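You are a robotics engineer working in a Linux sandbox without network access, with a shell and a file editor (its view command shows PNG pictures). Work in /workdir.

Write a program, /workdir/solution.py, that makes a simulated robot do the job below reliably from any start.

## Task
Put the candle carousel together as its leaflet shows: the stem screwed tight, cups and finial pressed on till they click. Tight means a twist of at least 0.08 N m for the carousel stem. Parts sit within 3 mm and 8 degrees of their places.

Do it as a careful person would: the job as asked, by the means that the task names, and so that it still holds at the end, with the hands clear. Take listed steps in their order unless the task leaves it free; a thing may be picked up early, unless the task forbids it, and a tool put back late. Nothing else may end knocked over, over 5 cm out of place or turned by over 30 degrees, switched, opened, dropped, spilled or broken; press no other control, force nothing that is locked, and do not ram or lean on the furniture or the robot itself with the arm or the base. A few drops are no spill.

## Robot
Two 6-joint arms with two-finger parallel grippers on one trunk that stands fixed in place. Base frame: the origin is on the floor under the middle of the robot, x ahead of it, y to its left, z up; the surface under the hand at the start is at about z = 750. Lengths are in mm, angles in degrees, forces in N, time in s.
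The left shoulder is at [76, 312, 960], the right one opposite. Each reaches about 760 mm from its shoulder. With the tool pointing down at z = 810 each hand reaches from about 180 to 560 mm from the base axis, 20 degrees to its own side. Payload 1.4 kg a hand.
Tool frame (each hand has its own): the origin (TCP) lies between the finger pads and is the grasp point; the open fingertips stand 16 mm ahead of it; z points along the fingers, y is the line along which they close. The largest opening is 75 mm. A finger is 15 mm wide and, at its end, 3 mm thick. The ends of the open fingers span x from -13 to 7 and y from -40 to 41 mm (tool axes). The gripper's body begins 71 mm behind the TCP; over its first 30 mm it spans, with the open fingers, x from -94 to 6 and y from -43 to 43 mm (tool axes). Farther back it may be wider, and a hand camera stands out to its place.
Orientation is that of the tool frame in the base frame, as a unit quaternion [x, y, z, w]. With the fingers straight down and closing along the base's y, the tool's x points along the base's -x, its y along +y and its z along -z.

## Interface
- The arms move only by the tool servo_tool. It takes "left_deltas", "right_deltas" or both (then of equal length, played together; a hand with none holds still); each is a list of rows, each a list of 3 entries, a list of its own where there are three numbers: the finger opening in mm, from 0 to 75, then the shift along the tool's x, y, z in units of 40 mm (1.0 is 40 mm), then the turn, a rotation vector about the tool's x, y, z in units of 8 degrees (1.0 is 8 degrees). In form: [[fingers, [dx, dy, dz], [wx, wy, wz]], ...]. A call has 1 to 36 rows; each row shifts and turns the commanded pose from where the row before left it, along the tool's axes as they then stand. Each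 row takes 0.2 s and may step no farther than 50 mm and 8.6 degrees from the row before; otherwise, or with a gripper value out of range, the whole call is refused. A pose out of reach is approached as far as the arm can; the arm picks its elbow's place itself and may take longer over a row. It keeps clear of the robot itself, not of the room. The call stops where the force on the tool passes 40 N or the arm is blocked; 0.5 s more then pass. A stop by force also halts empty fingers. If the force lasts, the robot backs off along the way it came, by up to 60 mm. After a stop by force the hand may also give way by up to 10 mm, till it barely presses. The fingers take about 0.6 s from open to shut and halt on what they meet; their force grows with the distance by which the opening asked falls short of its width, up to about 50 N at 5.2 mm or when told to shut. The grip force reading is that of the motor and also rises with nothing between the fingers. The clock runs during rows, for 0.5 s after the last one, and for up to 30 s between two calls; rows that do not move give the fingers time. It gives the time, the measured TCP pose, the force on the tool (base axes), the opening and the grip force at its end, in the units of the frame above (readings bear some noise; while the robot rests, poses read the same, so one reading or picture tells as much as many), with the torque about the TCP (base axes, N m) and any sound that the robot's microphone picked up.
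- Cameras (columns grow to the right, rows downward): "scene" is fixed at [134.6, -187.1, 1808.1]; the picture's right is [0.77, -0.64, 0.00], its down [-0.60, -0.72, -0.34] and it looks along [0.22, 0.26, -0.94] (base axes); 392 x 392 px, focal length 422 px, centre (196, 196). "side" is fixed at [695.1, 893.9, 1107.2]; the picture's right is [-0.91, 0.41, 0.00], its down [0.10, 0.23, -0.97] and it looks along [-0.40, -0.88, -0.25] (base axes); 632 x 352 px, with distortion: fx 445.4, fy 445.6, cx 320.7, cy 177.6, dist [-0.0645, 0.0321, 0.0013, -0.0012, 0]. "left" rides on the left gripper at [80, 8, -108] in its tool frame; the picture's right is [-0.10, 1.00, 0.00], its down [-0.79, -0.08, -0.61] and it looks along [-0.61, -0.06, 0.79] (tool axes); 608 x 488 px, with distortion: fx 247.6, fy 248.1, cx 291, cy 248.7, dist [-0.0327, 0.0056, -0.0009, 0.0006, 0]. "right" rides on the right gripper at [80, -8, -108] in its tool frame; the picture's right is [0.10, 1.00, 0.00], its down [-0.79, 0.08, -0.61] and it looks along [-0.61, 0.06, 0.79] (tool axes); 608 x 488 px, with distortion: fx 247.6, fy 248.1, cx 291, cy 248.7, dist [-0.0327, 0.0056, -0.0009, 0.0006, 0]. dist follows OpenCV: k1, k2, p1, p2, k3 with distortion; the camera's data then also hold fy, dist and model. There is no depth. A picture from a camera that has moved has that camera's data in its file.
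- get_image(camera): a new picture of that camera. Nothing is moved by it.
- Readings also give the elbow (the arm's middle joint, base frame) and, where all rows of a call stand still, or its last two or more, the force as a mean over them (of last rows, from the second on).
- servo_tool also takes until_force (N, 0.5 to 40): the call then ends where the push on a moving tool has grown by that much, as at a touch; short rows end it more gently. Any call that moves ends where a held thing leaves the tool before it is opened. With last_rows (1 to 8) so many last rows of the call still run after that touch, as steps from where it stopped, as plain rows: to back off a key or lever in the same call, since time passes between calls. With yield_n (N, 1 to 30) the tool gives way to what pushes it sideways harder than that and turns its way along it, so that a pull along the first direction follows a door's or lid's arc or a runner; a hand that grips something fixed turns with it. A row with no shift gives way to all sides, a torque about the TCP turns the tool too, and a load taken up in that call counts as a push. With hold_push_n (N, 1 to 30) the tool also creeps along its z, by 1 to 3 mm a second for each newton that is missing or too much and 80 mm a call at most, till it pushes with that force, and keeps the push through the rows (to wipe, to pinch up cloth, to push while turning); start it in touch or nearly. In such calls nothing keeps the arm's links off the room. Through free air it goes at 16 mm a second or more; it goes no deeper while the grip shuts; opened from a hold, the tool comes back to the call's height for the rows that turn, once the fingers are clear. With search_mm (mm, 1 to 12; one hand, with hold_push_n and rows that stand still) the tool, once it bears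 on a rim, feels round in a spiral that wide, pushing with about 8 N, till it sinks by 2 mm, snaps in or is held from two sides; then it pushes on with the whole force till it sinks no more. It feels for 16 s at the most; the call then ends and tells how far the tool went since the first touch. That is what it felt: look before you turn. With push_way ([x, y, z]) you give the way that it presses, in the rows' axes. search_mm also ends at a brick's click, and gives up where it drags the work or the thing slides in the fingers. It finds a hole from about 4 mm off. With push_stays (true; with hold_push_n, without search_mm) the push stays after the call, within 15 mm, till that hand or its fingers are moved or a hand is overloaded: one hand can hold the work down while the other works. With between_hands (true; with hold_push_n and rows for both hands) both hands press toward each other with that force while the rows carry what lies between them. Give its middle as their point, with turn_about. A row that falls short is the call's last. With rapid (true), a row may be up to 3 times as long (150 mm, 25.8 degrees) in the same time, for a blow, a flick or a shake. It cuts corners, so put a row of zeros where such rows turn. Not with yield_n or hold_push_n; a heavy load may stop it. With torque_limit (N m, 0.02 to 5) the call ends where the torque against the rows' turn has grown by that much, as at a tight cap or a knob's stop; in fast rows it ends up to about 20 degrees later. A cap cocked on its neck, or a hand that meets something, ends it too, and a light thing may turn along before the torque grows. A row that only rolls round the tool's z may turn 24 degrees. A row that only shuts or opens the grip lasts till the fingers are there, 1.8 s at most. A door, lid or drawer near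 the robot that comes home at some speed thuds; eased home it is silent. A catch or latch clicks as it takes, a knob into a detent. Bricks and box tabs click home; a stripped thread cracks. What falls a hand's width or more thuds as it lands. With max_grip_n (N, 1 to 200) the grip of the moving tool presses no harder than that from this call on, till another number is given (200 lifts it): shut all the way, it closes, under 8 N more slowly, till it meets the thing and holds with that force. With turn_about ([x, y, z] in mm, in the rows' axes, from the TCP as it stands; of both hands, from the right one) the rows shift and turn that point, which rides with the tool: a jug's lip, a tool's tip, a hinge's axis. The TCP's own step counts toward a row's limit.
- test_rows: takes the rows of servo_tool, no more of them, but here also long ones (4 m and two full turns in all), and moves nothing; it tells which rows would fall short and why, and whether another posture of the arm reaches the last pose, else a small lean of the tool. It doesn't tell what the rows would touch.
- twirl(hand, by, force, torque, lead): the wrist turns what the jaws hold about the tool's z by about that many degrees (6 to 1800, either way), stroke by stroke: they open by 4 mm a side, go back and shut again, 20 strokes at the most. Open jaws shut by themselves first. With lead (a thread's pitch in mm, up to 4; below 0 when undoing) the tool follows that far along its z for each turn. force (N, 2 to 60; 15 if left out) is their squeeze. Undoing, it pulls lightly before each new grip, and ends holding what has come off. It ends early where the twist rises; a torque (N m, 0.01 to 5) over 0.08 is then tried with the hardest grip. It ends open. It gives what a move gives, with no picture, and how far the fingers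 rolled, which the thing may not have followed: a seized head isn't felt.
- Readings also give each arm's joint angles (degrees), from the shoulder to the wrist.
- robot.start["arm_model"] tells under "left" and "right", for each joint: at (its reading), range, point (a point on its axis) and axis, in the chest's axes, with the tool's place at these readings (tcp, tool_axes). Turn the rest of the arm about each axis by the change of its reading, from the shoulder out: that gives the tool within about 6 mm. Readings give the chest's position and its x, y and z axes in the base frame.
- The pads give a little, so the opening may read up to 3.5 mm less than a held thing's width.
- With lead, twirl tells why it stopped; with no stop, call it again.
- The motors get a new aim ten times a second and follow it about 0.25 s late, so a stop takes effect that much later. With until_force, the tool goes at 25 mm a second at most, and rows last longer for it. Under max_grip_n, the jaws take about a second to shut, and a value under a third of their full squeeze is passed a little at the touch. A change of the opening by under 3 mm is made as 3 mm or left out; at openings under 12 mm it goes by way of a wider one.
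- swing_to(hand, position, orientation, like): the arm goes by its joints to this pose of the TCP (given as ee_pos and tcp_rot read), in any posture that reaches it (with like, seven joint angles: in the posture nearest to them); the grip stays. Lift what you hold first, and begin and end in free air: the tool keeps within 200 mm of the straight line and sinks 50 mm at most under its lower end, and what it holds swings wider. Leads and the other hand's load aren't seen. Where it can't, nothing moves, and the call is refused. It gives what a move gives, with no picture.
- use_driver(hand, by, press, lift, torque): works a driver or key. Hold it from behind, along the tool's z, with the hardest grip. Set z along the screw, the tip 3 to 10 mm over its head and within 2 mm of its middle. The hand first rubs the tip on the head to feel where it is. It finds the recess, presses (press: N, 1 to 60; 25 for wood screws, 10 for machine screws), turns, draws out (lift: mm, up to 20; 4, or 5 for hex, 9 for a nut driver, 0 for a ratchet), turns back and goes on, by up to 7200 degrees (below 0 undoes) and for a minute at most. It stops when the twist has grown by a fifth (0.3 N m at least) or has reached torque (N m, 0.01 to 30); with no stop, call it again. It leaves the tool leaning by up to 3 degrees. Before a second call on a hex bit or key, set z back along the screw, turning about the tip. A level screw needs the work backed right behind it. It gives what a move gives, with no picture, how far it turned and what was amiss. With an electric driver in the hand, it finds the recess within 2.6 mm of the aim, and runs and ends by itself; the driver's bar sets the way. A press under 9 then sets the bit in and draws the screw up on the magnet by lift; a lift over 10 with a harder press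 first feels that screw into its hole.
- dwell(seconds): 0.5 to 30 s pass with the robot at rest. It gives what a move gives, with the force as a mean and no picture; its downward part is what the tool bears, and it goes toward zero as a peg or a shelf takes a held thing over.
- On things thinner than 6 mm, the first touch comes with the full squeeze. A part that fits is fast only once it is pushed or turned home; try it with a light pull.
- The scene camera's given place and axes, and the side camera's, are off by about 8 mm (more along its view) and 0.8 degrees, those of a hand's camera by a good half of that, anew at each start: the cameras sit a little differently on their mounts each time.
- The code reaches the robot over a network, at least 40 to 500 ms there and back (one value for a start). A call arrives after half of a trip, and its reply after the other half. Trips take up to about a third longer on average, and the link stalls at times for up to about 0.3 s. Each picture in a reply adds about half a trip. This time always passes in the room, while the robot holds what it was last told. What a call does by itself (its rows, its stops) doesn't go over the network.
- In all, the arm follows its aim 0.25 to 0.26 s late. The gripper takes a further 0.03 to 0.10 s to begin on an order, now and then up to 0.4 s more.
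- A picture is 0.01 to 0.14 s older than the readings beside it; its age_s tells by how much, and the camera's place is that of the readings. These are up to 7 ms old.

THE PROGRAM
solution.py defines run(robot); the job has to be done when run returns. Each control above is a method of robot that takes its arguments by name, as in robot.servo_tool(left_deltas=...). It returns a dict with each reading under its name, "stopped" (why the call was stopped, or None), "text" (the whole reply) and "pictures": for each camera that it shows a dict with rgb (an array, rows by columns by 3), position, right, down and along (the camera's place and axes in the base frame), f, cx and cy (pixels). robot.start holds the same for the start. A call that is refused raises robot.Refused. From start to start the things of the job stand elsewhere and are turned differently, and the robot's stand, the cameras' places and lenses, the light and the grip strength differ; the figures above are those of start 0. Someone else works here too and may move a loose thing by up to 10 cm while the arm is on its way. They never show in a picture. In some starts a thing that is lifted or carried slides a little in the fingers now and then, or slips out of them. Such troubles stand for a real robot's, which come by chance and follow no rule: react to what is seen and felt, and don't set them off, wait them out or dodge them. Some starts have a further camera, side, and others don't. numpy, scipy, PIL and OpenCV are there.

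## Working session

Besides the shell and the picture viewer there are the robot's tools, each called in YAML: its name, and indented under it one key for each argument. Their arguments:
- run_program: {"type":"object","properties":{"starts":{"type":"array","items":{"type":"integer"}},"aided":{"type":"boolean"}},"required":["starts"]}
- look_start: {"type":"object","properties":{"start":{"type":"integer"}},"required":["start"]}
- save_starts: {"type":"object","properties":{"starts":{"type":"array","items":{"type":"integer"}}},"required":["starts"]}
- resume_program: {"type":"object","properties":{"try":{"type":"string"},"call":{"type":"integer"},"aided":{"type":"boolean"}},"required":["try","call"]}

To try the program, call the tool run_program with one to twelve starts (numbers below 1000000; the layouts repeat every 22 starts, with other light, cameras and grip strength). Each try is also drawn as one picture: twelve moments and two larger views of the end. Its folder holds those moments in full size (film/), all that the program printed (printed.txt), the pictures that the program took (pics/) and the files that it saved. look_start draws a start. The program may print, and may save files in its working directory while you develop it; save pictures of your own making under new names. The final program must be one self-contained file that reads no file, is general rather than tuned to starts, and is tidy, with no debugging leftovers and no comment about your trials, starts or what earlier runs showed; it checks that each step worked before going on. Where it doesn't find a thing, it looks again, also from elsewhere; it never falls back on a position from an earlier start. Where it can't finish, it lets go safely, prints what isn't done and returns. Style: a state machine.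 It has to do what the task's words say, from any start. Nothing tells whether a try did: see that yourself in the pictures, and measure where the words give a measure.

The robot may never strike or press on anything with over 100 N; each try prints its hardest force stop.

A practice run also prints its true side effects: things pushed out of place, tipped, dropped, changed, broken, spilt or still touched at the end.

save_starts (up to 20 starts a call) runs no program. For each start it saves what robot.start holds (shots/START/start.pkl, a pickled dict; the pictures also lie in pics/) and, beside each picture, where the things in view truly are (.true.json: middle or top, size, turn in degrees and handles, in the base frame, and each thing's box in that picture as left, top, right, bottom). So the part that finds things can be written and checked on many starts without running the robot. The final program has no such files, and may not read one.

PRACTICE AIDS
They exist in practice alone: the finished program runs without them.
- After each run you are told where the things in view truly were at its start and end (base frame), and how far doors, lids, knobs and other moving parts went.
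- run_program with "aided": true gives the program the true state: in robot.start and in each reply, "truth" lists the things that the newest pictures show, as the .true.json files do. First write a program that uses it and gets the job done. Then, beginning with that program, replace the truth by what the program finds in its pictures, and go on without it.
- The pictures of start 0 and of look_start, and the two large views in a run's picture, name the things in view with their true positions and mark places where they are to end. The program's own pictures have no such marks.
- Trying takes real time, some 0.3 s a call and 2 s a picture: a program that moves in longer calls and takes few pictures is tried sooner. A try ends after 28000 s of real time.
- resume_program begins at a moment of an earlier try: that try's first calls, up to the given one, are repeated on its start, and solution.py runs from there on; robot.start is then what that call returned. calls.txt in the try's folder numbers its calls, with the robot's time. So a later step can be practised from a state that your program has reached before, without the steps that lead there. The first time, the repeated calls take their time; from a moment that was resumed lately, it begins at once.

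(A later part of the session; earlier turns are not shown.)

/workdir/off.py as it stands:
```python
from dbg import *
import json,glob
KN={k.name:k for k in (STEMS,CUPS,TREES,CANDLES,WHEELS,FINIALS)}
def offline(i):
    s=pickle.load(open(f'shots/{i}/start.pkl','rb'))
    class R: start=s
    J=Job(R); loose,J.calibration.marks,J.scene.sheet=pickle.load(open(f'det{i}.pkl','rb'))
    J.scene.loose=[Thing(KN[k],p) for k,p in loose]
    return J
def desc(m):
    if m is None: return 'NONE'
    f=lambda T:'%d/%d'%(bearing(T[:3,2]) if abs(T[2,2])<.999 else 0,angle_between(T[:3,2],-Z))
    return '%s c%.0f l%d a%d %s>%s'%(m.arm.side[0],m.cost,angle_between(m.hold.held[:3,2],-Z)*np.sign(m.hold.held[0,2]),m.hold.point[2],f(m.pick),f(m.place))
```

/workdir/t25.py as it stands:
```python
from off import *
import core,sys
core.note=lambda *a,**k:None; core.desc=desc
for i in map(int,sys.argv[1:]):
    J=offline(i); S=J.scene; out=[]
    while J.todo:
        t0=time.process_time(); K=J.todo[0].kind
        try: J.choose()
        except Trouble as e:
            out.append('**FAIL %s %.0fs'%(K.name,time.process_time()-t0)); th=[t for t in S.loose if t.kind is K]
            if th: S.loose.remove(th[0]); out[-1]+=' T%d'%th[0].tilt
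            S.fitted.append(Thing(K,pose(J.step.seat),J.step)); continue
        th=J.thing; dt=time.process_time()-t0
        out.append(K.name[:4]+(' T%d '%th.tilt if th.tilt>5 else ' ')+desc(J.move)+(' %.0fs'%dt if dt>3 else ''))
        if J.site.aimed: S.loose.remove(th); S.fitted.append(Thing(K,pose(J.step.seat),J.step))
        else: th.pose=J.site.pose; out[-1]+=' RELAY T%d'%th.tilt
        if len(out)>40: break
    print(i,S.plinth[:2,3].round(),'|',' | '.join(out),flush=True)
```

run_program:
  starts: [3,11,14]
  aided: true

```text
start 3: the program ran to its end; ended at 3248 s after 1148 calls; force stops 0; side effects: none; picture: runs/031_start3/film.png
truly, at the start (base frame, mm): carousel plinth middle [515.0, 104.0, 766.0], turned -95.0 degrees; carousel candle middle [422.0, 375.0, 798.0], turned 90.0 degrees; carousel candle middle [512.0, 375.0, 798.0], turned 90.0 degrees; carousel candle middle [422.0, 425.0, 798.0], turned 90.0 degrees; carousel candle middle [512.0, 425.0, 798.0], turned 90.0 degrees; wooden fir tree middle [507.0, -225.0, 795.0], turned -90.0 degrees; wooden fir tree middle [427.0, -175.0, 795.0], turned -90.0 degrees; vane wheel middle [467.0, -95.0, 776.0], turned -90.0 degrees; candle cup middle [394.0, 264.0, 780.0], turned 86.0 degrees; candle cup middle [507.0, 260.0, 780.0], turned 90.0 degrees; candle cup middle [427.0, 320.0, 780.0], turned 90.0 degrees; candle cup middle [481.0, 314.0, 780.0], turned -121.0 degrees; carousel stem middle [427.0, -225.0, 836.0], turned -90.0 degrees; finial middle [507.0, -175.0, 781.0], turned -90.0 degrees; candle board middle [467.0, 345.0, 767.0], turned 0.0 degrees; trimmings board middle [467.0, -145.0, 762.0], turned -180.0 degrees
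truly, at the end (base frame, mm): carousel plinth middle [517.0, 117.0, 766.0], turned -120.0 degrees; carousel candle middle [535.0, 51.0, 815.0], turned 99.0 degrees; carousel candle middle [499.0, 183.0, 815.0], turned -129.0 degrees; carousel candle middle [583.0, 135.0, 815.0], turned -1.0 degrees; carousel candle middle [451.0, 99.0, 815.0], turned 50.0 degrees; wooden fir tree middle [482.0, 56.0, 799.0], turned -70.0 degrees; wooden fir tree middle [552.0, 178.0, 799.0], turned -69.0 degrees; vane wheel middle [517.0, 118.0, 891.0], turned 20.0 degrees; candle cup middle [582.0, 135.0, 784.0], turned 74.0 degrees; candle cup middle [451.0, 99.0, 784.0], turned 72.0 degrees; candle cup middle [534.0, 51.0, 784.0], turned 26.0 degrees; candle cup middle [499.0, 182.0, 784.0], turned 47.0 degrees; carousel stem middle [517.0, 117.0, 841.0], turned -50.0 degrees; finial middle [517.0, 117.0, 917.0], turned -60.0 degrees; candle board middle [467.0, 345.0, 767.0], turned 0.0 degrees; trimmings board middle [467.0, -145.0, 762.0], turned 180.0 degrees

start 11: the program ran to its end; ended at 1546 s after 634 calls; force stops 0; side effects: none; picture: runs/031_start11/film.png
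truly, at the start (base frame, mm): carousel plinth middle [468.0, 94.0, 766.0], turned 87.0 degrees; carousel candle middle [422.0, 375.0, 798.0], turned 90.0 degrees; carousel candle middle [512.0, 375.0, 798.0], turned 90.0 degrees; carousel candle middle [422.0, 425.0, 798.0], turned 90.0 degrees; carousel candle middle [512.0, 425.0, 798.0], turned 90.0 degrees; wooden fir tree middle [507.0, -225.0, 795.0], turned -90.0 degrees; wooden fir tree middle [427.0, -175.0, 795.0], turned -90.0 degrees; vane wheel middle [467.0, -95.0, 776.0], turned -90.0 degrees; candle cup middle [393.0, 256.0, 780.0], turned -40.0 degrees; candle cup middle [507.0, 260.0, 780.0], turned 90.0 degrees; candle cup middle [377.0, 330.0, 766.0], turned -94.0 degrees; candle cup middle [501.0, 332.0, 780.0], turned 48.0 degrees; carousel stem middle [427.0, -225.0, 836.0], turned -90.0 degrees; finial middle [507.0, -175.0, 781.0], turned -90.0 degrees; candle board middle [467.0, 345.0, 767.0], turned 0.0 degrees; blue gym shorts middle [370.0, 798.0, 785.0], its own corners (two of the hem, then the upper outer ends) [[401.0, 841.0, 755.0], [303.0, 821.0, 755.0], [304.0, 859.0, 774.0], [380.0, 908.0, 756.0]], the middle of its top edge [284.0, 796.0, 807.0], 21% lying open
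truly, at the end (base frame, mm): carousel plinth middle [463.0, 100.0, 766.0], turned 72.0 degrees; carousel candle middle [422.0, 375.0, 798.0], turned 90.0 degrees; carousel candle middle [512.0, 375.0, 798.0], turned 90.0 degrees; carousel candle middle [422.0, 425.0, 798.0], turned 90.0 degrees; carousel candle middle [512.0, 425.0, 798.0], turned 90.0 degrees; wooden fir tree middle [507.0, -225.0, 795.0], turned -90.0 degrees; wooden fir tree middle [427.0, -175.0, 795.0], turned -90.0 degrees; vane wheel middle [467.0, -95.0, 776.0], turned -90.0 degrees; candle cup middle [524.0, 130.0, 784.0], turned 30.0 degrees; candle cup middle [493.0, 39.0, 784.0], turned -140.0 degrees; candle cup middle [377.0, 330.0, 766.0], turned -92.0 degrees; candle cup middle [432.0, 161.0, 784.0], turned -153.0 degrees; carousel stem middle [463.0, 100.0, 841.0], turned -29.0 degrees; finial middle [507.0, -175.0, 781.0], turned -90.0 degrees; candle board middle [467.0, 345.0, 767.0], turned 0.0 degrees; trimmings board middle [467.0, -145.0, 762.0], turned 180.0 degrees

start 14: the program ran to its end; ended at 2224 s after 960 calls; force stops 0; side effects: none; picture: runs/031_start14/film.png
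truly, at the start (base frame, mm): carousel plinth middle [552.0, 53.0, 766.0], turned -177.0 degrees; carousel candle middle [472.0, 325.0, 798.0], turned 90.0 degrees; carousel candle middle [562.0, 325.0, 798.0], turned 90.0 degrees; carousel candle middle [472.0, 375.0, 798.0], turned 90.0 degrees; carousel candle middle [562.0, 375.0, 798.0], turned 90.0 degrees; wooden fir tree middle [557.0, -275.0, 795.0], turned -90.0 degrees; wooden fir tree middle [477.0, -225.0, 795.0], turned -90.0 degrees; vane wheel middle [497.0, -119.0, 776.0], turned -89.0 degrees; candle cup middle [456.0, 203.0, 780.0], turned 126.0 degrees; candle cup middle [557.0, 210.0, 780.0], turned 90.0 degrees; candle cup middle [477.0, 270.0, 780.0], turned 90.0 degrees; candle cup middle [557.0, 270.0, 780.0], turned 90.0 degrees; carousel stem middle [477.0, -275.0, 836.0], turned -90.0 degrees; finial middle [586.0, -190.0, 774.0], turned 116.0 degrees; blue gym shorts middle [420.0, 748.0, 785.0], its own corners (two of the hem, then the upper outer ends) [[451.0, 791.0, 755.0], [353.0, 771.0, 755.0], [354.0, 809.0, 774.0], [430.0, 858.0, 756.0]], the middle of its top edge [334.0, 746.0, 807.0], 21% lying open; shallow washing basket middle [410.0, 740.0, 772.0], turned 0.0 degrees
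truly, at the end (base frame, mm): carousel plinth middle [542.0, 72.0, 766.0], turned 154.0 degrees; carousel candle middle [606.0, 94.0, 815.0], turned 41.0 degrees; carousel candle middle [478.0, 50.0, 815.0], turned 80.0 degrees; carousel candle middle [564.0, 8.0, 815.0], turned 94.0 degrees; carousel candle middle [520.0, 136.0, 815.0], turned 74.0 degrees; wooden fir tree middle [604.0, 42.0, 799.0], turned -45.0 degrees; wooden fir tree middle [479.0, 103.0, 799.0], turned -66.0 degrees; vane wheel middle [497.0, -119.0, 776.0], turned -89.0 degrees; candle cup middle [606.0, 94.0, 784.0], turned 79.0 degrees; candle cup middle [477.0, 50.0, 784.0], turned 78.0 degrees; candle cup middle [564.0, 8.0, 784.0], turned 116.0 degrees; candle cup middle [519.0, 136.0, 784.0], turned -84.0 degrees; carousel stem middle [542.0, 72.0, 841.0], turned -48.0 degrees; finial middle [585.0, -191.0, 774.0], turned -156.0 degrees; candle board middle [517.0, 295.0, 767.0], turned 0.0 degrees; trimmings board middle [517.0, -195.0, 762.0], turned 180.0 degrees
```

```bash
cd /workdir; cat t47a.txt t47b.txt | tr '\n' ','; (export OMP_NUM_THREADS=1; python t25.py 0 2 4 5 6 7 8 9 10 11 > t25a.txt 2>&1 &  python t25.py 12 13 14 15 16 17 18 19 20 21 > t25b.txt 2>&1 &) ; sed -n '30,400p' runs/031_start3/out.txt | cut -c1-170 | head -150
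```

```text
1 13,11 13,13 13,14 13,16 13,18 13,21 12,3 13,4 13,6 13,7 13,9 13,0 13,10 13,12 9,15 13,17 13,19 13,2 13,20 13,5 13,8 13,31 > search cpu 43
31 > choose cpu 43
31 choose stem [ 425. -231.  823.] 0 l c5 l-59 a2 -59/60>4/60 seat 5 
31 > sight cpu 43
33  sight stem 0.72 [ 1.9  0.5 -1.2 -0.5  0.3 -0. ] T [427, -225, 836] -90 0 P [515, 104] -95
33  sight tree 0.65 [ 2.7  2.1 -0.3 -0.1  0.1  0. ] 
33  sight finial 0.74 [ 1.7  2.7 -1.   0.  -0.  -0. ] 
33 > grasp cpu 44
35  above 0.68 [-3.4 -3.7 -0.4  0.2 -0.  -0. ] T [427, -225, 836] -90 0 P [515, 104] -95
46 grip 7.1 22.4 51.8 
47 > carry cpu 44
49 > watch cpu 44
52 hover m [0.84 0.8  0.6 ] miss [ 1.51 -0.72 23.38] lean [-2.12  0.42] own [-4.5  1.9  1.2] T [514, 104, 864] -25 2 P [515, 104] -95
59 trim 0.31 [ 0.29 -0.18  9.79] 
62 landed m [0.8  0.8  0.63] miss [0.04 0.54 3.82] lean [-0.1  0.2] own [-2.7 -1.4 -1.2] T [513, 103, 845] -25 0 P [513, 103] -96
64 turned 60 0.79 [-1.3 -0.9  0.2  0.1  0.  -1.2] 0.04 T [513, 102, 844] -84 0 P [513, 102] -96
74 turned 120 0.79 [-0.7  0.1  0.3  0.1  0.1 -0. ] 0.01 T [513, 102, 844] -143 0 P [513, 102] -96
81 turned 180 0.78 [-0.7  0.2  0.1  0.1 -0.  -0. ] 0.02 T [513, 102, 844] 158 0 P [513, 102] -97
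92 turned 240 0.8 [-0.7  0.2  0.1  0.1 -0.  -0.1] -0.02 T [513, 102, 844] 99 0 P [513, 102] -97
101 turned 300 0.79 [-0.4  0.9 -0.   0.  -0.   0.1] 0.03 T [513, 102, 844] 40 0 P [513, 102] -97
108 turned 360 0.76 [-0.5 -0.   0.   0.  -0.  -0.1] 0.03 T [513, 102, 844] -19 0 P [513, 102] -97
119 turned 420 0.78 [-0.6  0.9 -0.1  0.  -0.1  0. ] -0.01 T [513, 102, 843] -78 0 P [513, 102] -97
128 turned 480 0.77 [-0.3  0.8 -0.2 -0.  -0.1 -0. ] -0.02 T [513, 102, 843] -137 0 P [513, 102] -97
138 turned 540 0.81 [-0.3  0.1 -0.1 -0.  -0.  -0. ] 0.01 T [513, 102, 843] 163 0 P [513, 102] -97
151 turned 600 0.79 [-0.5 -0.4  0.1  0.  -0.1 -0.2] 0.0 T [513, 102, 843] 104 0 P [513, 102] -97
159 turned 660 0.76 [ 0.   0.3 -0.  -0.  -0.1  0.1] 0.02 T [513, 102, 843] 45 0 P [513, 102] -97
166 turned 720 0.77 [-0.4  0.1 -0.1 -0.  -0.1 -0. ] 0.0 T [513, 102, 843] -15 0 P [513, 102] -97
173 turned 780 0.8 [-0.1  0.2  0.1 -0.  -0.1  0.1] 0.03 T [513, 102, 842] -74 0 P [513, 102] -97
183 turned 840 0.76 [-0.2 -0.  -0.1 -0.  -0.1 -0.1] 0.08 T [513, 102, 842] -133 0 P [513, 102] -97
193 turned 900 0.81 [ 0.2  0.5 -0.1  0.  -0.  -0. ] 0.02 T [513, 102, 842] 168 0 P [513, 102] -97
200 turned 960 0.78 [-0.2 -0.3  0.1  0.1 -0.1 -0.1] -0.04 T [513, 102, 842] 109 0 P [513, 102] -97
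207 turned 1020 0.82 [-0.1 -0.  -0.   0.1 -0.  -0.1] 0.06 T [513, 102, 842] 49 0 P [513, 102] -97
219 turned 1080 0.78 [-0.1 -0.1 -0.1  0.1  0.  -0. ] -0.02 T [513, 102, 842] -10 0 P [513, 102] -97
227 turned 1140 0.79 [-0.   0.1 -0.   0.1 -0.  -0.1] -0.04 T [513, 102, 841] -69 0 P [513, 102] -97
235 turned 1200 0.81 [ 0.1  0.4 -0.1  0.1 -0.   0. ] 0.05 T [513, 102, 841] -128 0 P [513, 102] -97
242 turned 1260 0.78 [-0.   0.2 -0.1  0.1  0.  -0.1] 0.03 T [513, 102, 841] 173 0 P [513, 102] -97
249 turned 1320 0.74 [ 0.   0.5 -0.   0.1 -0.  -0.1] 0.02 T [513, 102, 841] 114 0 P [513, 102] -97
257 turned 1340 0.78 [-0.2 -0.2  0.1  0.1  0.  -0. ] -0.01 T [513, 102, 841] 94 0 P [513, 102] -97
259 turned 1360 0.8 [ 0.1 -0.1 -0.1 -0.   0.  -0. ] -0.01 T [513, 102, 841] 75 0 P [513, 102] -97
261 turned 1380 0.8 [-0.   0.1  0.   0.1  0.  -0. ] 0.03 T [513, 102, 841] 56 0 P [513, 102] -97
268 turned 1400 0.8 [ 0.1 -0.1 -0.  -0.1 -0.  -0.1] 0.01 T [513, 102, 841] 36 0 P [513, 102] -97
270 turned 1420 0.79 [ 0.3 -0.3  0.1 -0.1  0.  -0. ] 0.04 T [513, 102, 841] 16 0 P [513, 102] -97
272 turned 1440 0.77 [ 0.  0. -0. -0. -0. -0.] 0.02 T [513, 102, 841] -3 0 P [513, 102] -97
279 turned 1460 0.81 [ 0.  -0.1  0.1 -0.  -0.  -0.1] 0.14 T [513, 102, 841] -23 0 P [513, 102] -97
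281 turned 1480 0.85 [ 0.7  3.7  0.1  0.1 -0.1 -4.3] 0.41 T [514, 106, 841] -32 0 P [514, 106] -101
283 turned 1500 0.81 [ 0.8  3.5 -0.2 -0.1  0.  -3.7] 0.36 T [515, 109, 841] -35 0 P [515, 109] -105
291 turned 1520 0.93 [  1.4   7.9   0.1   0.1  -0.  -14.8] 0.36 T [516, 117, 841] -50 0 P [516, 117] -120
293 tight m [0.78 0.93 0.68] miss [-0.01 -0.35 -0.58] lean [ 0.45 -0.41] own [-0.3 -0.9 -1.2] T [516, 117, 841] -50 0 P [516, 117] -120
293 > release cpu 56
296 > choose cpu 56
296 choose cup [394. 264. 780.] 0 l c19 l-19 a10 0/20>-10/19 seat 19 
296 > sight cpu 60
299  sight cup 0.79 [-1.7 -2.5  0.6 -0.   0.   0. ] T [394, 264, 780] 86 0 P [516, 117] -120
299  sight cup 0.85 [-1.3 -1.   0.1 -0.1 -0.   0. ] 
299  sight cup 0.8 [-0.7 -1.8  1.5  0.  -0.  -0. ] 
299 > grasp cpu 61
301  above 0.55 [ 2.3 -0.4  1.6 -0.  -0.  -0. ] T [394, 264, 780] 86 0 P [516, 117] -120
304 grip 1.1 17.8 51.9 
305 > carry cpu 62
306 > watch cpu 62
309 hover m [0.61 0.82 0.72] miss [11.58 -9.74 33.48] lean [-1.82 -0.51] own [-1.8  6.1 -2.8] T [593, 125, 817] 75 3 P [516, 117] -120
312 hover m [0.67 0.8  0.65] miss [3.76 0.43 8.73] lean [-0.15 -0.9 ] own [-0.5 -1.5  0.6] T [585, 135, 793] 74 2 P [516, 117] -120
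315 trim 0.3 [ 0.96 -0.6   8.2 ] 
322 landed m [0.67 0.84 0.65] miss [-0.59  0.21  1.07] lean [ 0.61 -0.63] own [-1.4 -0.3 -1.3] T [581, 135, 785] 74 1 P [516, 117] -120
322 > press cpu 64
323 press 10 [-1.59  0.32 -1.11] [-4.0, 1.3, 10.4] None 
324 press 14 [-2.29  0.29 -2.29] [0.3, 0.5, 15.2] None 
325 press 18 [-3.13  0.56 -4.47] [1.4, -1.6, 18.5] snap 
327 > release cpu 64
330 > choose cpu 64
330 choose cup [427. 318. 779.] 0 l c16 l9 a7 99/10>40/9 seat 16 
330 > sight cpu 66
335 anchor candle board 0.97 [-1.3 -1.9  2.1  0.5  0.5 -0.2] 
335  sight cup 0.81 [-7.8  0.4  2.2  0.   0.1 -0. ] T [427, 320, 780] 90 0 P [516, 117] -120
335  sight cup 0.88 [-8.6 -0.1  1.4  0.   0.1 -0. ] 
335  sight cup 0.84 [-7.6  1.1  1.2  0.1  0.  -0. ] 
335 > grasp cpu 67
338  above 0.84 [0.1 1.7 0.9 0.  0.1 0. ] T [427, 320, 780] 90 0 P [516, 117] -120
344 grip 1.1 17.6 51.4 
345 > carry cpu 68
346 > watch cpu 68
349 hover m [0.73 0.85 0.47] miss [ 1.94 -5.45 26.87] lean [-2.43  1.48] own [2.3 2.7 2.2] T [535, 47, 811] 27 2 P [516, 117] -120
354 trim 0.15 [ 2.7  -2.04 15.3 ] 
358 landed m [0.76 0.8  0.43] miss [-0.88 -0.18  1.14] lean [-0.35 -0.41] own [-1.2  0.1 -0.7] T [533, 51, 785] 26 1 P [516, 117] -120
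358 > press cpu 78
359 press 10 [-2.07 -0.83 -1.1 ] [0.6, 0.2, 11.4] None 
360 press 14 [-2.94 -0.64 -2.58] [-2.6, 1.3, 15.5] None 
361 press 18 [-3.71 -0.83 -4.72] [-1.3, 0.8, 21.4] snap 
363 > release cpu 78
366 > choose cpu 78
366 choose cup [474. 312. 780.] 0 l c12 l0 a7 0/0>0/0 seat 12 
366 > sight cpu 79
370 anchor candle board 0.77 [ 0.3 -1.7  0.9  0.1 -0.   0. ] 
370  sight cup 0.82 [ 0.6 -1.3  0.7 -0.   0.1  0. ] T [481, 314, 780] -121 0 P [516, 117] -120
370  sight cup 0.84 [ 0.7 -1.3  0.3  0.   0.  -0. ] 
370 > grasp cpu 81
372  above 0.85 [ 0.8  0.7 -0.4  0.  -0.   0. ] T [481, 314, 780] -121 0 P [516, 117] -120
376 grip 1.6 17.0 51.7 
377 > carry cpu 81
379 > watch cpu 82
382 hover m [0.7  0.68 0.44] miss [ 6.08 -4.47 29.67] lean [-2.36  0.38] own [-0.3 -0.2  1.1] T [504, 178, 814] 46 2 P [516, 117] -120
385 hover m [0.66 0.67 0.42] miss [ 4.84 -1.58 21.31] lean [-1.85  0.36] own [-0.9 -1.5 -0. ] T [503, 181, 805] 46 1 P [516, 117] -120
389 trim 0.38 [ 3.07 -0.94 13.34] 
393 landed m [0.63 0.7  0.43] miss [0.08 1.15 1.1 ] lean [ 0.02 -0.45] own [-0.8 -0.3 -0.3] T [498, 183, 785] 46 1 P [516, 117] -120
393 > press cpu 86
394 press 10 [-0.3   2.03 -1.2 ] [-0.2, 0.8, 10.0] None 
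395 press 14 [-0.39  2.15 -1.99] [-0.8, 0.1, 14.8] None 
396 press 18 [-0.3   2.13 -3.91] [-0.7, 1.0, 19.6] snap 
398 > release cpu 86
401 > choose cpu 87
401 choose cup [501. 256. 780.] 0 l c12 l0 a7 0/0>0/0 seat 12 
401 > sight cpu 87
405  sight cup 0.8 [-0.3  2.7  0.2  0.   0.1  0. ] T [507, 260, 780] 90 0 P [516, 117] -120
405 > grasp cpu 89
408  above 0.85 [ 0.1  0.9  0.  -0.1  0.  -0. ] T [507, 260, 780] 90 0 P [516, 117] -120
414 grip 1.0 17.8 52.2 
415 > carry cpu 90
416 > watch cpu 90
419 hover m [0.71 0.7  0.57] miss [ 3.85 -7.99 20.35] lean [-2.31  1.27] own [2.1 2.8 1.7] T [454, 92, 805] 70 2 P [516, 117] -120
426 trim 0.21 [ 3.1  -2.3  15.28] 
430 landed m [0.75 0.73 0.61] miss [-0.23  0.13  1.24] lean [ 0.01 -0.91] own [-1.1 -1.3  0.4] T [451, 99, 785] 71 1 P [516, 117] -120
430 > press cpu 95
431 press 10 [-1.74 -0.11 -1.07] [-3.0, 1.3, 10.4] None 
432 press 14 [-1.87 -0.46 -2.14] [-1.5, 0.7, 15.5] None 
433 press 18 [-1.9  -0.97 -3.71] [-1.6, -0.5, 24.6] snap 
435 > release cpu 95
438 > choose cpu 95
438 choose tree [ 426. -181.  795.] 0 l c13 l-39 a10 -50/40>-29/39 seat 13 
438 > sight cpu 98
442 anchor trimmings board 0.79 [ 5.5  1.6  0.5 -0.4  0.3  0.1] 
442  sight tree 0.76 [-1.2  4.4  0.4 -0.3  0.2 -0. ] T [427, -175, 795] -90 0 P [516, 117] -120
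442  sight finial 0.64 [-0.6  2.9 -0.8  0.  -0.   0. ] 
442  sight vane wheel 0.68 [-4.9  6.6  1.6 -0.2 -0.   1.5] 
442  sight tree 0.65 [-0.9  3.  -0.5 -0.   0.  -0. ] 
442 > grasp cpu 100
444  above 0.59 [-3.4 -3.2  1.2 -0.  -0.  -0. ] T [427, -175, 795] -90 0 P [516, 117] -120
449 grip 1.2 24.8 31.1 
450 > carry cpu 100
451 > watch cpu 100
454 hover m [0.54 0.83 0.47] miss [ 5.99  6.89 27.72] lean [-1.63 -0.13] own [-1.  -2.5 -0.9] T [556, 184, 826] -70 2 P [516, 117] -120
457 hover m [0.54 0.82 0.5 ] miss [ 5.31 -4.99 23.08] lean [-1.71  1.  ] own [ 1.2  3.2 -0.1] T [556, 173, 822] -70 2 P [516, 117] -120
460 trim 0.39 [ 1.64 -0.56 15.5 ] 
464 landed m [0.43 0.8  0.43] miss [-0.78  0.47  6.92] lean [ 0.14 -0.71] own [-0.7  2.2 -0.8] T [551, 178, 806] -69 1 P [516, 117] -120
464 > sink cpu 105
468 sunk m [0.36 0.79 0.44] miss [0.21 1.08 0.69] lean [ 0.14 -0.33] own [-0.5 -1.4 -0.8] T [552, 178, 799] -69 1 P [516, 117] -120
468 > release cpu 106
471 > inspect cpu 106
473 check tree 0.7 169 [ 0.1  0.   0.1 -0.9 -0.2  0. ] T [551, 178, 799] -69 0 P [516, 117] -120
473 > search cpu 106
473 > choose cpu 106
```

View /workdir/runs/031_start3/film.png

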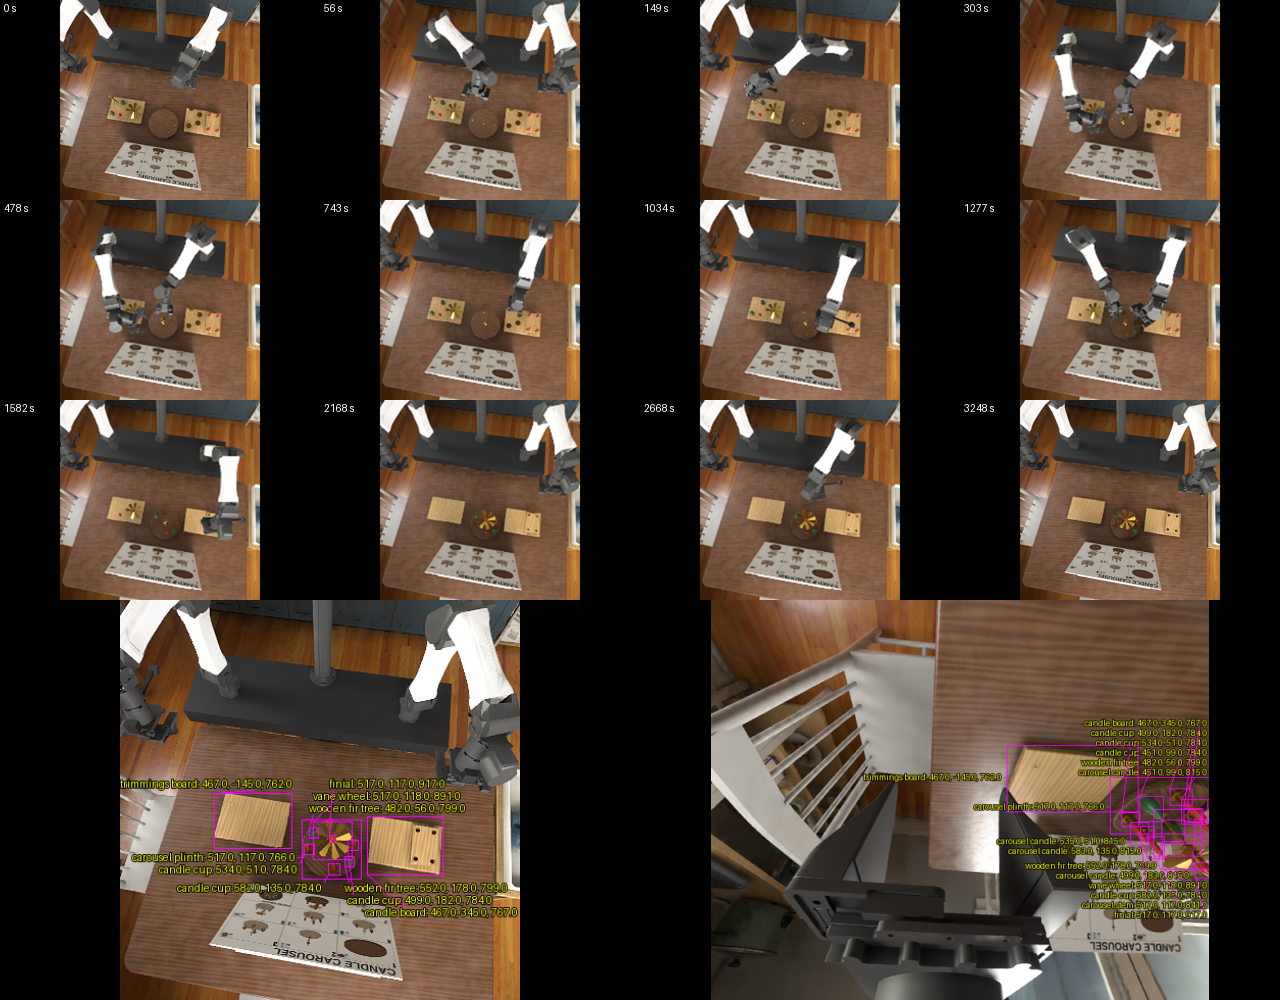

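```bash
cd /workdir; sed -n '180,600p' runs/031_start3/out.txt | grep -v ' > \(sight\|grasp\|carry\|watch\|release\|sink\|inspect\)' | grep -v '  sight\| anchor' | sed 's/ P \[.*//' | cut -c1-150 | head -150
```

```text
473 choose tree [ 506. -227.  795.] 0 r c12 l-50 a10 0/50>40/49 seat 12 
478  above 0.41 [-0.8 -0.6 -1.  -0.1 -0.   0. ] T [507, -225, 795] -90 0
481 grip 0.8 24.8 30.7 
488 hover m [0.73 0.64 0.48] miss [ 0.48  4.81 32.14] lean [-1.15 -0.78] own [-1.1 -1.5  0.8] T [481, 60, 831] -69 2
494 trim 0.35 [ 1.7   1.53 20.17] 
498 landed m [0.64 0.61 0.45] miss [-0.84 -0.52  7.79] lean [0.49 0.48] own [-2.1 -1.  -1.4] T [481, 55, 807] -70 1
502 sunk m [0.61 0.61 0.4 ] miss [ 0.02 -0.05 -0.03] lean [ 0.37 -0.61] own [-3.  -0.1 -0.4] T [482, 55, 799] -70 1
507 check tree 0.62 159 [ 0.4 -0.2  0.1 -0.4 -0.1 -0. ] T [482, 56, 799] -70 0
507 > search cpu 121
507 > choose cpu 121
507 choose candle [424. 425. 797.] 0 l c7 l-39 a7 20/40>-69/40 seat 7 
512  above 0.85 [ 2.3  2.1  2.5 -0.   0.   0. ] T [422, 425, 798] 90 0
517 grip 2.0 11.6 18.6 
522 hover m [0.69 0.76 0.84] miss [ 4.97 -0.63 32.46] lean [-2.31  0.05] own [-0.5  3.5 -0.2] T [585, 134, 846] -1 2
531 trim 0.27 [ 2.25 -0.72 22.47] 
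535 landed m [0.57 0.73 0.81] miss [-0.61  0.35  7.16] lean [0.51 0.03] own [-1.4 -0.5 -0. ] T [581, 135, 819] -1 0
539 sunk m [0.56 0.74 0.77] miss [ 0.4  -0.04  2.88] lean [0.85 0.26] own [-0.7 -0.5 -0.5] T [582, 135, 814] -1 0
543 sunk m [0.55 0.73 0.78] miss [ 0.44 -0.04  2.96] lean [0.35 0.31] own [-0.3 -0.2 -0.1] T [582, 134, 815] -1 1
547 sunk m [0.55 0.73 0.78] miss [ 0.4  -0.06  2.85] lean [0.45 0.05] own [-0.2  0.1 -0.2] T [582, 134, 815] -1 1
552 check candle 0.85 164 [ 0.3 -0.   3.   0.   0.   0. ] T [583, 134, 815] -1 0
552 > search cpu 135
552 > choose cpu 135
552 choose candle [417. 370. 798.] 0 l c6 l-29 a2 0/29>10/29 seat 6 
558  above 0.77 [ 3.2 -0.   0.6  0.1  0.   0. ] T [422, 375, 798] 90 0
565 grip 2.0 11.6 20.0 
570 hover m [0.74 0.8  0.78] miss [ 4.57 -8.4  36.37] lean [-1.35  1.41] own [-0.9  0.9  0.2] T [538, 43, 849] 99 2
573 hover m [0.75 0.76 0.75] miss [ 4.58  0.63 25.88] lean [-1.53  0.45] own [-1.9 -3.8  0.4] T [538, 52, 838] 100 2
580 trim 0.38 [ 1.54 -0.79 19.21] 
587 landed m [0.72 0.76 0.69] miss [ 1.16 -2.91 17.8 ] lean [0.46 1.28] own [-1.1  0.2 -1.2] T [536, 49, 830] 99 1
591 hover m [0.75 0.78 0.76] miss [ 6.59 -5.37 29.32] lean [-0.6   1.72] own [ 0.8 -0.4  1.2] T [540, 47, 842] 99 2
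597 trim 0.28 [ 2.53 -1.68 26.43] 
601 landed m [0.71 0.75 0.65] miss [-0.97  0.13  4.37] lean [ 0.97 -0.33] own [-0.8  0.4 -0.3] T [534, 51, 817] 99 1
605 sunk m [0.74 0.74 0.66] miss [ 0.04 -0.34  2.06] lean [-0.05 -0.09] own [ 0.2  1.2 -0.5] T [535, 51, 814] 99 0
609 sunk m [0.75 0.76 0.66] miss [ 0.33 -0.28  2.1 ] lean [-0.32 -0.22] own [ 0.2  0.4 -0.2] T [535, 51, 814] 99 0
613 sunk m [0.73 0.78 0.65] miss [ 0.44 -0.2   2.06] lean [-0.13 -0.06] own [-0.3 -0.5  0.2] T [535, 51, 814] 99 0
618 check candle 0.75 158 [ 0.   0.1  1.5  0.3 -0.1 -0. ] T [534, 51, 815] 99 0
618 > search cpu 148
618 > choose cpu 148
618 choose candle [514. 374. 796.] 0 l c6 l-9 a2 -49/10>71/9 seat 6 
625  above 0.73 [ 0.9 -1.4  0.3  0.   0.  -0. ] T [512, 375, 798] 90 0
631 grip 1.5 11.6 20.2 
638 hover m [0.76 0.68 0.81] miss [ 3.42 -5.93 35.27] lean [-1.98  1.86] own [ 0.2  2.3 -0.5] T [500, 176, 849] -130 2
644 trim 0.34 [ 2.62 -0.54 23.1 ] 
648 landed m [0.62 0.67 0.82] miss [1.07 0.73 9.85] lean [-0.04  0.49] own [-0.5  0.2 -1. ] T [499, 182, 824] -130 1
652 sunk m [0.62 0.7  0.74] miss [1.4  1.23 0.72] lean [0.45 0.47] own [ 0.   0.4 -0.6] T [499, 182, 815] -130 1
657 check candle 0.87 142 [ 0.2 -0.   1.8 -1.4  0.4  0. ] T [499, 183, 815] -129 0
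657 > search cpu 163
657 > choose cpu 163
657 choose candle [506. 423. 796.] 0 l c6 l-9 a2 -30/10>-120/10 seat 6 
666  above 0.78 [-2.2 -0.4 -0.1 -0.   0.1  0. ] T [512, 425, 798] 90 0
671 grip 1.6 11.9 16.5 
676 hover m [0.75 0.83 0.84] miss [ 3.35 -6.18 29.24] lean [-2.29  0.69] own [-0.4  0.1  0.7] T [454, 94, 842] 50 2
698 trim 0.14 [ 2.32 -1.42 21.74] 
705 landed m [0.66 0.85 0.81] miss [ 1.39  1.16 17.55] lean [-0.88 -2.29] own [-0.7 -1.6 -0.6] T [453, 100, 830] 50 1
709 hover m [0.71 0.81 0.81] miss [ 3.32  0.03 28.47] lean [-1.28 -2.17] own [ 0.  -1.   0.6] T [454, 99, 841] 50 1
712 hover m [0.7  0.84 0.81] miss [ 5.24 -2.65 27.2 ] lean [-1.43 -0.09] own [-0.4 -0.7  0.4] T [456, 98, 841] 50 2
719 trim 0.25 [ 1.75 -0.8  20.22] 
723 landed m [0.67 0.8  0.72] miss [-0.58 -0.78  7.48] lean [ 0.86 -0.64] own [-0.8  0.5 -0.3] T [452, 99, 820] 50 1
727 sunk m [0.67 0.82 0.71] miss [0.26 0.56 2.44] lean [-0.04 -0.19] own [-0.1 -0.2 -0.3] T [451, 100, 815] 50 1
731 sunk m [0.67 0.82 0.71] miss [0.27 0.6  2.48] lean [-0.14 -0.52] own [ 0.1 -0.4 -0.2] T [452, 99, 815] 50 0
735 sunk m [0.65 0.81 0.7 ] miss [0.31 0.67 2.57] lean [-0.15 -0.55] own [ 0.4 -0.4  0.2] T [452, 99, 815] 50 0
740 check candle 0.84 138 [-0.5 -0.5  2.4 -0.5  0.6 -0. ] T [451, 99, 815] 50 0
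740 > search cpu 180
740 > choose cpu 180
740 choose vane wheel [461. -95. 778.] 0 l c16 l-50 a10 -49/49>-19/49 seat 16 
746  above 0.41 [-1.5  0.5 -0.8 -0.3 -0.1  0.2] T [467, -95, 776] -90 0
752 grip 1.0 14.3 26.3 
757 hover m [0.7  0.72 0.3 ] miss [ 6.93 -2.02 40.81] lean [-1.05  0.36] own [-3.1  0.9 -2.1] T [523, 115, 933] -69 2
765 trim 0.13 [ 0.59 -0.29 35.93] 
769 landed m [0.68 0.71 0.31] miss [-1.81  0.31 14.77] lean [0.3  0.04] own [-2.6  1.3  0.8] T [516, 117, 909] -70 2
773 sunk m [0.68 0.72 0.33] miss [-0.32 -0.39 -3.07] lean [-0.57  0.15] own [-0.6  1.3  0.2] T [517, 117, 891] -70 1
778 check vane wheel 0.32 431 [-0.7  1.  -1.  -0.4  1.3  1.7] T [517, 117, 891] -70 0
778 > search cpu 195
778 > choose cpu 195
778 choose finial [ 505. -177.  780.] 0 r c45 l-50 a13 10/50>50/49 seat 45 
784  above 0.79 [ 1.2  0.6  1.  -0.1 -0.  -0. ] T [507, -175, 781] -90 0
789 grip 1.3 14.6 51.9 
794 hover m [0.64 0.49 0.59] miss [-1.46  6.21 28.54] lean [-0.63 -2.45] own [-1.2 -1.9 -1.2] T [514, 122, 944] -60 2
802 trim 0.33 [ 0.57  0.69 18.08] 
807 landed m [0.67 0.51 0.64] miss [-0.19 -0.51  2.7 ] lean [1.2  1.38] own [-1.2 -0.  -1.9] T [516, 117, 918] -61 1
807 > press cpu 217
press: stopped in row 5 (right hand): the arm was blocked; the commanded pose is now the measured one
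808 > recover cpu 217
816 hover m [0.65 0.59 0.65] miss [ 2.34 -3.53 12.6 ] lean [0.44 1.28] own [-1.8  2.9  2.1] T [519, 114, 928] -61 1
824 trim 0.18 [ 0.14  0.12 13.45] 
828 landed m [0.64 0.59 0.63] miss [-0.36 -0.2   2.7 ] lean [2.14 0.64] own [-1.3 -0.9 -2.4] T [517, 117, 918] -60 1
828 > press cpu 224
829 press 10 [-1.49 -1.51 -0.51] [-3.6, -2.2, 11.3] None 
press: stopped in row 5 (right hand): the arm was blocked; the commanded pose is now the measured one
830 > recover cpu 224
835 > choose cpu 224
835 > review cpu 224
842 check tree 0.71 98 [ 0.6 -0.3 -0.5  0.   1.2 -0. ] T [552, 178, 799] -69 0
842 check tree 0.58 114 [ 0.2 -1.8  1.7 -0.1  1.2  0. ] T [482, 56, 799] -70 0
842 check candle 0.82 109 [ 1.3 -1.3  3.3 -0.6 -0.4 -0. ] T [583, 135, 815] -1 0
842 check candle 0.76 132 [ 0.3 -0.9  3.6 -0.3  1.2 -0. ] T [535, 51, 815] 99 0
842 check candle 0.85 128 [ 1.  -0.5  3.4  0.4  0.3 -0. ] T [499, 183, 815] -129 0
842 check candle 0.82 148 [ 1.  -1.4  3.9  0.3 -0.2 -0. ] T [451, 99, 815] 50 0
842 check vane wheel 0.29 338 [ 1.2 -0.9 -0.6  0.2 -1.4 -1. ] T [517, 117, 891] -70 0
843 > search cpu 227
851 found candle 0.67 [475.  24. 756.] 90 
917 > survey cpu 253
920 survey left None 
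922 survey left None 
924 survey left 0.74 
926 survey left None 
928 survey left 0.75 
930 survey left None 
932 survey left 0.66 
943 survey right 0.79 
945 survey right 0.81 
947 survey right None 
949 survey right 0.77 
958 surveyed 
958 > search cpu 354
967 found candle 0.76 [516. 159. 776.] 90 
1032 > survey cpu 376
1035 survey left None 
1037 survey left None 
1039 survey left 0.77 
1041 survey left None 
1043 survey left 0.74 
1045 survey left 0.61 
1057 survey right 0.8 
1059 survey right 0.78 
1061 survey right None 
1064 survey right 0.8 
1073 surveyed 
1073 > search cpu 467
1077 found candle 0.68 [581. 260. 756.] 90 
1147 > give_up cpu 491
Not done: candle, vane wheel
end cpu 492.078785833
```

```bash
cd /workdir; cat > fl.sh <<'E'
grep -v ' > \(sight\|grasp\|carry\|watch\|release\|sink\|inspect\|choose\|press\)' runs/$1/out.txt | grep -v '  sight\| anchor\|trim\| found\|survey [lr]' | sed 's/ P \[.*//; s/ own \[[^]]*\]//; s/  */ /g' | cut -c1-130
E
grep turned runs/031_start11/out.txt | tail -5;grep turned runs/031_start14/out.txt | tail -6; sh fl.sh 031_start11 | grep -v turned | tail -n +22 | uniq -f1 -c | head -50; echo; sh fl.sh 031_start14 | grep -A40 'choose vane' | head -50; cat t25a.txt t25b.txt | sed 's/| cand [^|]*//g'
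```

```text
306 turned 1540 0.63 [-0.7  0.   0.1 -0.  -0.1 -1.2] 0.33 T [467, 96, 841] -17 0 P [467, 96] 83
308 turned 1560 0.66 [-1.1  0.5 -0.1 -0.  -0.  -2.1] 0.43 T [466, 96, 841] -19 0 P [466, 96] 81
317 turned 1580 0.63 [-0.5 -0.2 -0.   0.2 -0.1 -0.2] 0.26 T [466, 96, 841] -20 0 P [466, 96] 81
319 turned 1600 0.57 [-0.5  0.5  0.2  0.2 -0.1 -0.1] 0.26 T [466, 96, 841] -20 0 P [466, 96] 80
321 turned 1620 0.61 [-2.7  2.5 -0.8  0.2 -0.3 -8.4] 0.29 T [463, 100, 841] -29 0 P [463, 100] 72
291 turned 1460 0.87 [-0.  -0.1  0.  -0.1 -0.   0. ] 0.17 T [552, 53, 841] -20 0 P [552, 53] -178
293 turned 1480 0.86 [-1.5  0.1  0.   0.  -0.  -1.8] 0.17 T [551, 53, 841] -22 0 P [551, 53] 180
295 turned 1500 0.86 [-2.6  3.6 -0.2 -0.1 -0.  -5.3] 0.19 T [548, 57, 841] -27 0 P [548, 57] 175
302 turned 1520 0.77 [-4.3  5.   0.1  0.2 -0.1 -5.8] 0.23 T [544, 62, 841] -34 0 P [543, 61] 168
304 turned 1540 0.84 [-0.5  0.6  0.3  0.2 -0.  -0.2] 0.31 T [543, 62, 841] -34 0 P [543, 62] 168
306 turned 1560 0.83 [ -0.7   8.8  -0.6   0.2  -0.2 -14.2] 0.38 T [542, 71, 841] -48 0 P [542, 71] 154
      1 367 above 0.79 [ 1.6 4.2 0.1 -0.1 -0. -0. ] T [507, 260, 780] 90 0
      1 372 grip 1.8 18.0 53.9 
      1 378 hover m [0.73 0.81 0.47] miss [ 3.3 -3. 28.15] lean [-1.09 0.59] T [496, 37, 812] -140 2
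      1 397 landed m [0.7 0.77 0.45] miss [-0.55 -0.2 1.36] lean [0.48 0.09] T [493, 40, 785] -140 0
      1 398 press 10 [-1.57 -0.6 0.08] [-1.6, 2.0, 10.6] None 
      1 399 press 14 [-2.09 -0.22 -0.92] [-2.6, 2.9, 15.8] None 
      1 400 press 18 [-2.47 -0.51 -2.1 ] [-0.7, -0.1, 20.2] snap 
      1 405 choose cup [505. 321. 777.] 0 l c12 l0 a7 0/0>0/0 seat 12 
      1 411 above 0.83 [ 0.1 0.8 -0.3 0.1 0. 0. ] T [501, 332, 780] 48 0
      1 415 grip 1.1 18.0 53.7 
      1 421 hover m [0.7 0.67 0.42] miss [ 6.73 -3.99 23.32] lean [-2.22 0.75] T [438, 157, 807] -153 3
      1 430 landed m [0.65 0.68 0.39] miss [0.28 0.73 1.16] lean [-0.29 -0.69] T [433, 161, 785] -153 1
      1 431 press 10 [-0.23 1.29 -0.16] [-0.9, -0.1, 10.2] None 
      1 432 press 14 [-0.39 1.5 -0.67] [-2.3, 0.8, 15.2] None 
      1 433 press 18 [-0.63 1.56 -2.15] [-2.6, 0.5, 19.3] snap 
      1 438 choose cup [380. 328. 765.] 67 l c30 l39 a10 -2/26>50/39 seat 30 
      1 444 > search cpu 110
      1 448 choose cup [381. 323. 766.] 67 l c30 l39 a7 -1/26>50/39 seat 30 
      1 450 > search cpu 112
      1 455 choose cup [381. 322. 766.] 67 l c30 l39 a10 -2/26>50/39 seat 30 
      1 457 > search cpu 114
      1 461 choose cup [381. 323. 766.] 66 l c29 l39 a10 -3/26>50/39 seat 29 
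      1 463 > search cpu 116
      1 467 choose cup [381. 323. 766.] 64 l c29 l39 a7 2/24>50/39 seat 29 
      1 470 > search cpu 118
      1 474 choose cup [381. 322. 767.] 66 l c29 l39 a7 2/26>50/39 seat 29 
      1 476 > search cpu 121
      1 480 choose cup [381. 323. 765.] 62 l c28 l29 a7 12/32>50/29 seat 28 
      1 483 > search cpu 123
      1 488 choose cup [381. 323. 765.] 67 l c30 l39 a10 2/27>50/39 seat 30 
      1 490 > search cpu 125
      1 495 choose cup [382. 323. 765.] 67 l c30 l39 a10 2/26>50/39 seat 30 
      1 497 > search cpu 127
      1 502 choose cup [382. 323. 766.] 67 l c29 l39 a7 1/27>50/39 seat 29 
      1 504 > search cpu 129
      1 509 choose cup [382. 322. 767.] 67 l c29 l39 a7 2/26>50/39 seat 29 
      1 511 > search cpu 131
      1 515 choose cup [383. 323. 765.] 64 l c29 l39 a7 8/24>50/39 seat 29 
      1 517 > search cpu 134
      1 522 choose cup [382. 324. 766.] 60 l c25 l29 a7 7/29>50/29 seat 25 
      1 524 > search cpu 136
      1 529 choose cup [382. 321. 767.] 65 l c28 l39 a7 -6/24>50/39 seat 28 
      1 531 > search cpu 138
      1 535 choose cup [383. 324. 765.] 67 l c30 l39 a10 1/26>50/39 seat 30 
      1 537 > search cpu 141
      1 542 choose cup [383. 324. 767.] 67 l c29 l39 a7 2/27>50/39 seat 29 
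      1 545 > search cpu 143
      1 549 choose cup [382. 323. 765.] 65 l c30 l39 a7 10/24>50/39 seat 30 
      1 551 > search cpu 145
      1 555 choose cup [383. 324. 766.] 64 l c29 l39 a7 2/24>50/39 seat 29 

758 choose vane wheel [ 505. -125. 775.] 0 r c17 l-50 a10 10/50>43/49 seat 17 
764 above 0.03 [ 0.1 -0.2 -0.4 -0. 0. -3.2] T [497, -119, 776] -89 0
765 > search cpu 172
769 choose vane wheel [ 500. -120. 777.] 0 r c16 l-50 a10 31/50>44/49 seat 16 
773 above 0.29 [-0.8 -2.6 -3.2 -0.3 -0.2 -0.9] T [497, -119, 776] -89 0
774 > search cpu 177
778 choose vane wheel [ 500. -121. 777.] 0 r c16 l-50 a10 31/50>44/49 seat 16 
783 above 0.28 [-0.4 -3.1 -3. -0.5 -0.1 -1. ] T [497, -119, 776] -89 0
784 > search cpu 182
788 choose vane wheel [ 500. -120. 776.] 0 r c16 l-50 a10 31/50>44/49 seat 16 
792 above 0.3 [-0.2 -3.6 -2.4 -0.4 -0.1 -1.1] T [497, -119, 776] -89 0
793 > search cpu 187
797 choose vane wheel [ 500. -120. 776.] 0 r c17 l-50 a10 31/50>44/49 seat 17 
801 above 0.25 [-1.7 -3.6 -2.2 -0.3 0.1 -0.5] T [497, -119, 776] -89 0
802 > search cpu 192
806 choose vane wheel [ 500. -120. 776.] 0 r c16 l-50 a10 31/50>44/49 seat 16 
810 above 0.3 [-0.5 -3.1 -3. -0.4 -0.1 -0.9] T [497, -119, 776] -89 0
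811 > search cpu 197
815 choose vane wheel [ 500. -120. 777.] 0 r c16 l-50 a10 31/50>44/49 seat 16 
819 above 0.29 [-1.3 -2.6 -2.9 -0.4 -0.2 -0.6] T [497, -119, 776] -89 0
820 > search cpu 202
825 choose vane wheel [ 500. -120. 776.] 0 r c17 l-50 a10 31/50>44/49 seat 17 
829 above 0.3 [-2.5 -3.6 -1.4 0.2 -0.2 -0.4] T [497, -119, 776] -89 0
830 > search cpu 207
834 choose vane wheel [ 500. -120. 777.] 0 r c16 l-50 a10 21/50>44/49 seat 16 
838 above 0.26 [ 0.5 -4.1 -2.2 -0.3 -0. -1.3] T [497, -119, 776] -89 0
839 > search cpu 213
843 choose vane wheel [ 501. -119. 776.] 0 r c17 l-50 a10 31/50>44/49 seat 17 
847 above 0.3 [-0.9 -2.8 -2.6 -0.4 -0.2 -0.9] T [497, -119, 776] -89 0
848 > search cpu 218
852 choose vane wheel [ 500. -120. 776.] 0 r c16 l-50 a10 31/50>44/49 seat 16 
856 above 0.27 [-0.4 -3. -2.3 -0.3 -0.1 -0.9] T [497, -119, 776] -89 0
857 > search cpu 223
862 choose vane wheel [ 501. -119. 776.] 0 r c17 l-50 a10 31/50>44/49 seat 17 
866 above 0.28 [-0.6 -2.7 -2.7 -0.3 -0.1 -1.1] T [497, -119, 776] -89 0
867 > search cpu 229
871 choose vane wheel [ 500. -120. 778.] 0 r c16 l-50 a10 31/50>44/49 seat 16 
875 above 0.28 [-0.6 -2.6 -2.5 -0.3 0. -1. ] T [497, -119, 776] -89 0
876 > search cpu 234
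880 choose vane wheel [ 500. -120. 777.] 0 r c16 l-50 a10 31/50>44/49 seat 16 
884 above 0.3 [-0.9 -2.6 -2.7 -0.4 -0.2 -0.9] T [497, -119, 776] -89 0
885 > search cpu 239
889 choose vane wheel [ 501. -119. 776.] 0 r c17 l-50 a10 31/50>44/49 seat 17 
893 above 0.24 [-0.2 -2.4 -2. -0.2 0. -1.1] T [497, -119, 776] -89 0
894 > search cpu 244
898 choose vane wheel [ 500. -120. 777.] 0 r c16 l-50 a10 31/50>44/49 seat 16 
903 above 0.29 [-0.4 -3.6 -2.7 -0.4 -0.2 -1. ] T [497, -119, 776] -89 0
904 > search cpu 249
908 choose vane wheel [ 501. -119. 776.] 0 r c17 l-50 a10 31/50>44/49 seat 17 
912 above 0.3 [-0.9 -4. -1.7 -0.1 -0.2 -0.8] T [497, -119, 776] -89 0
```

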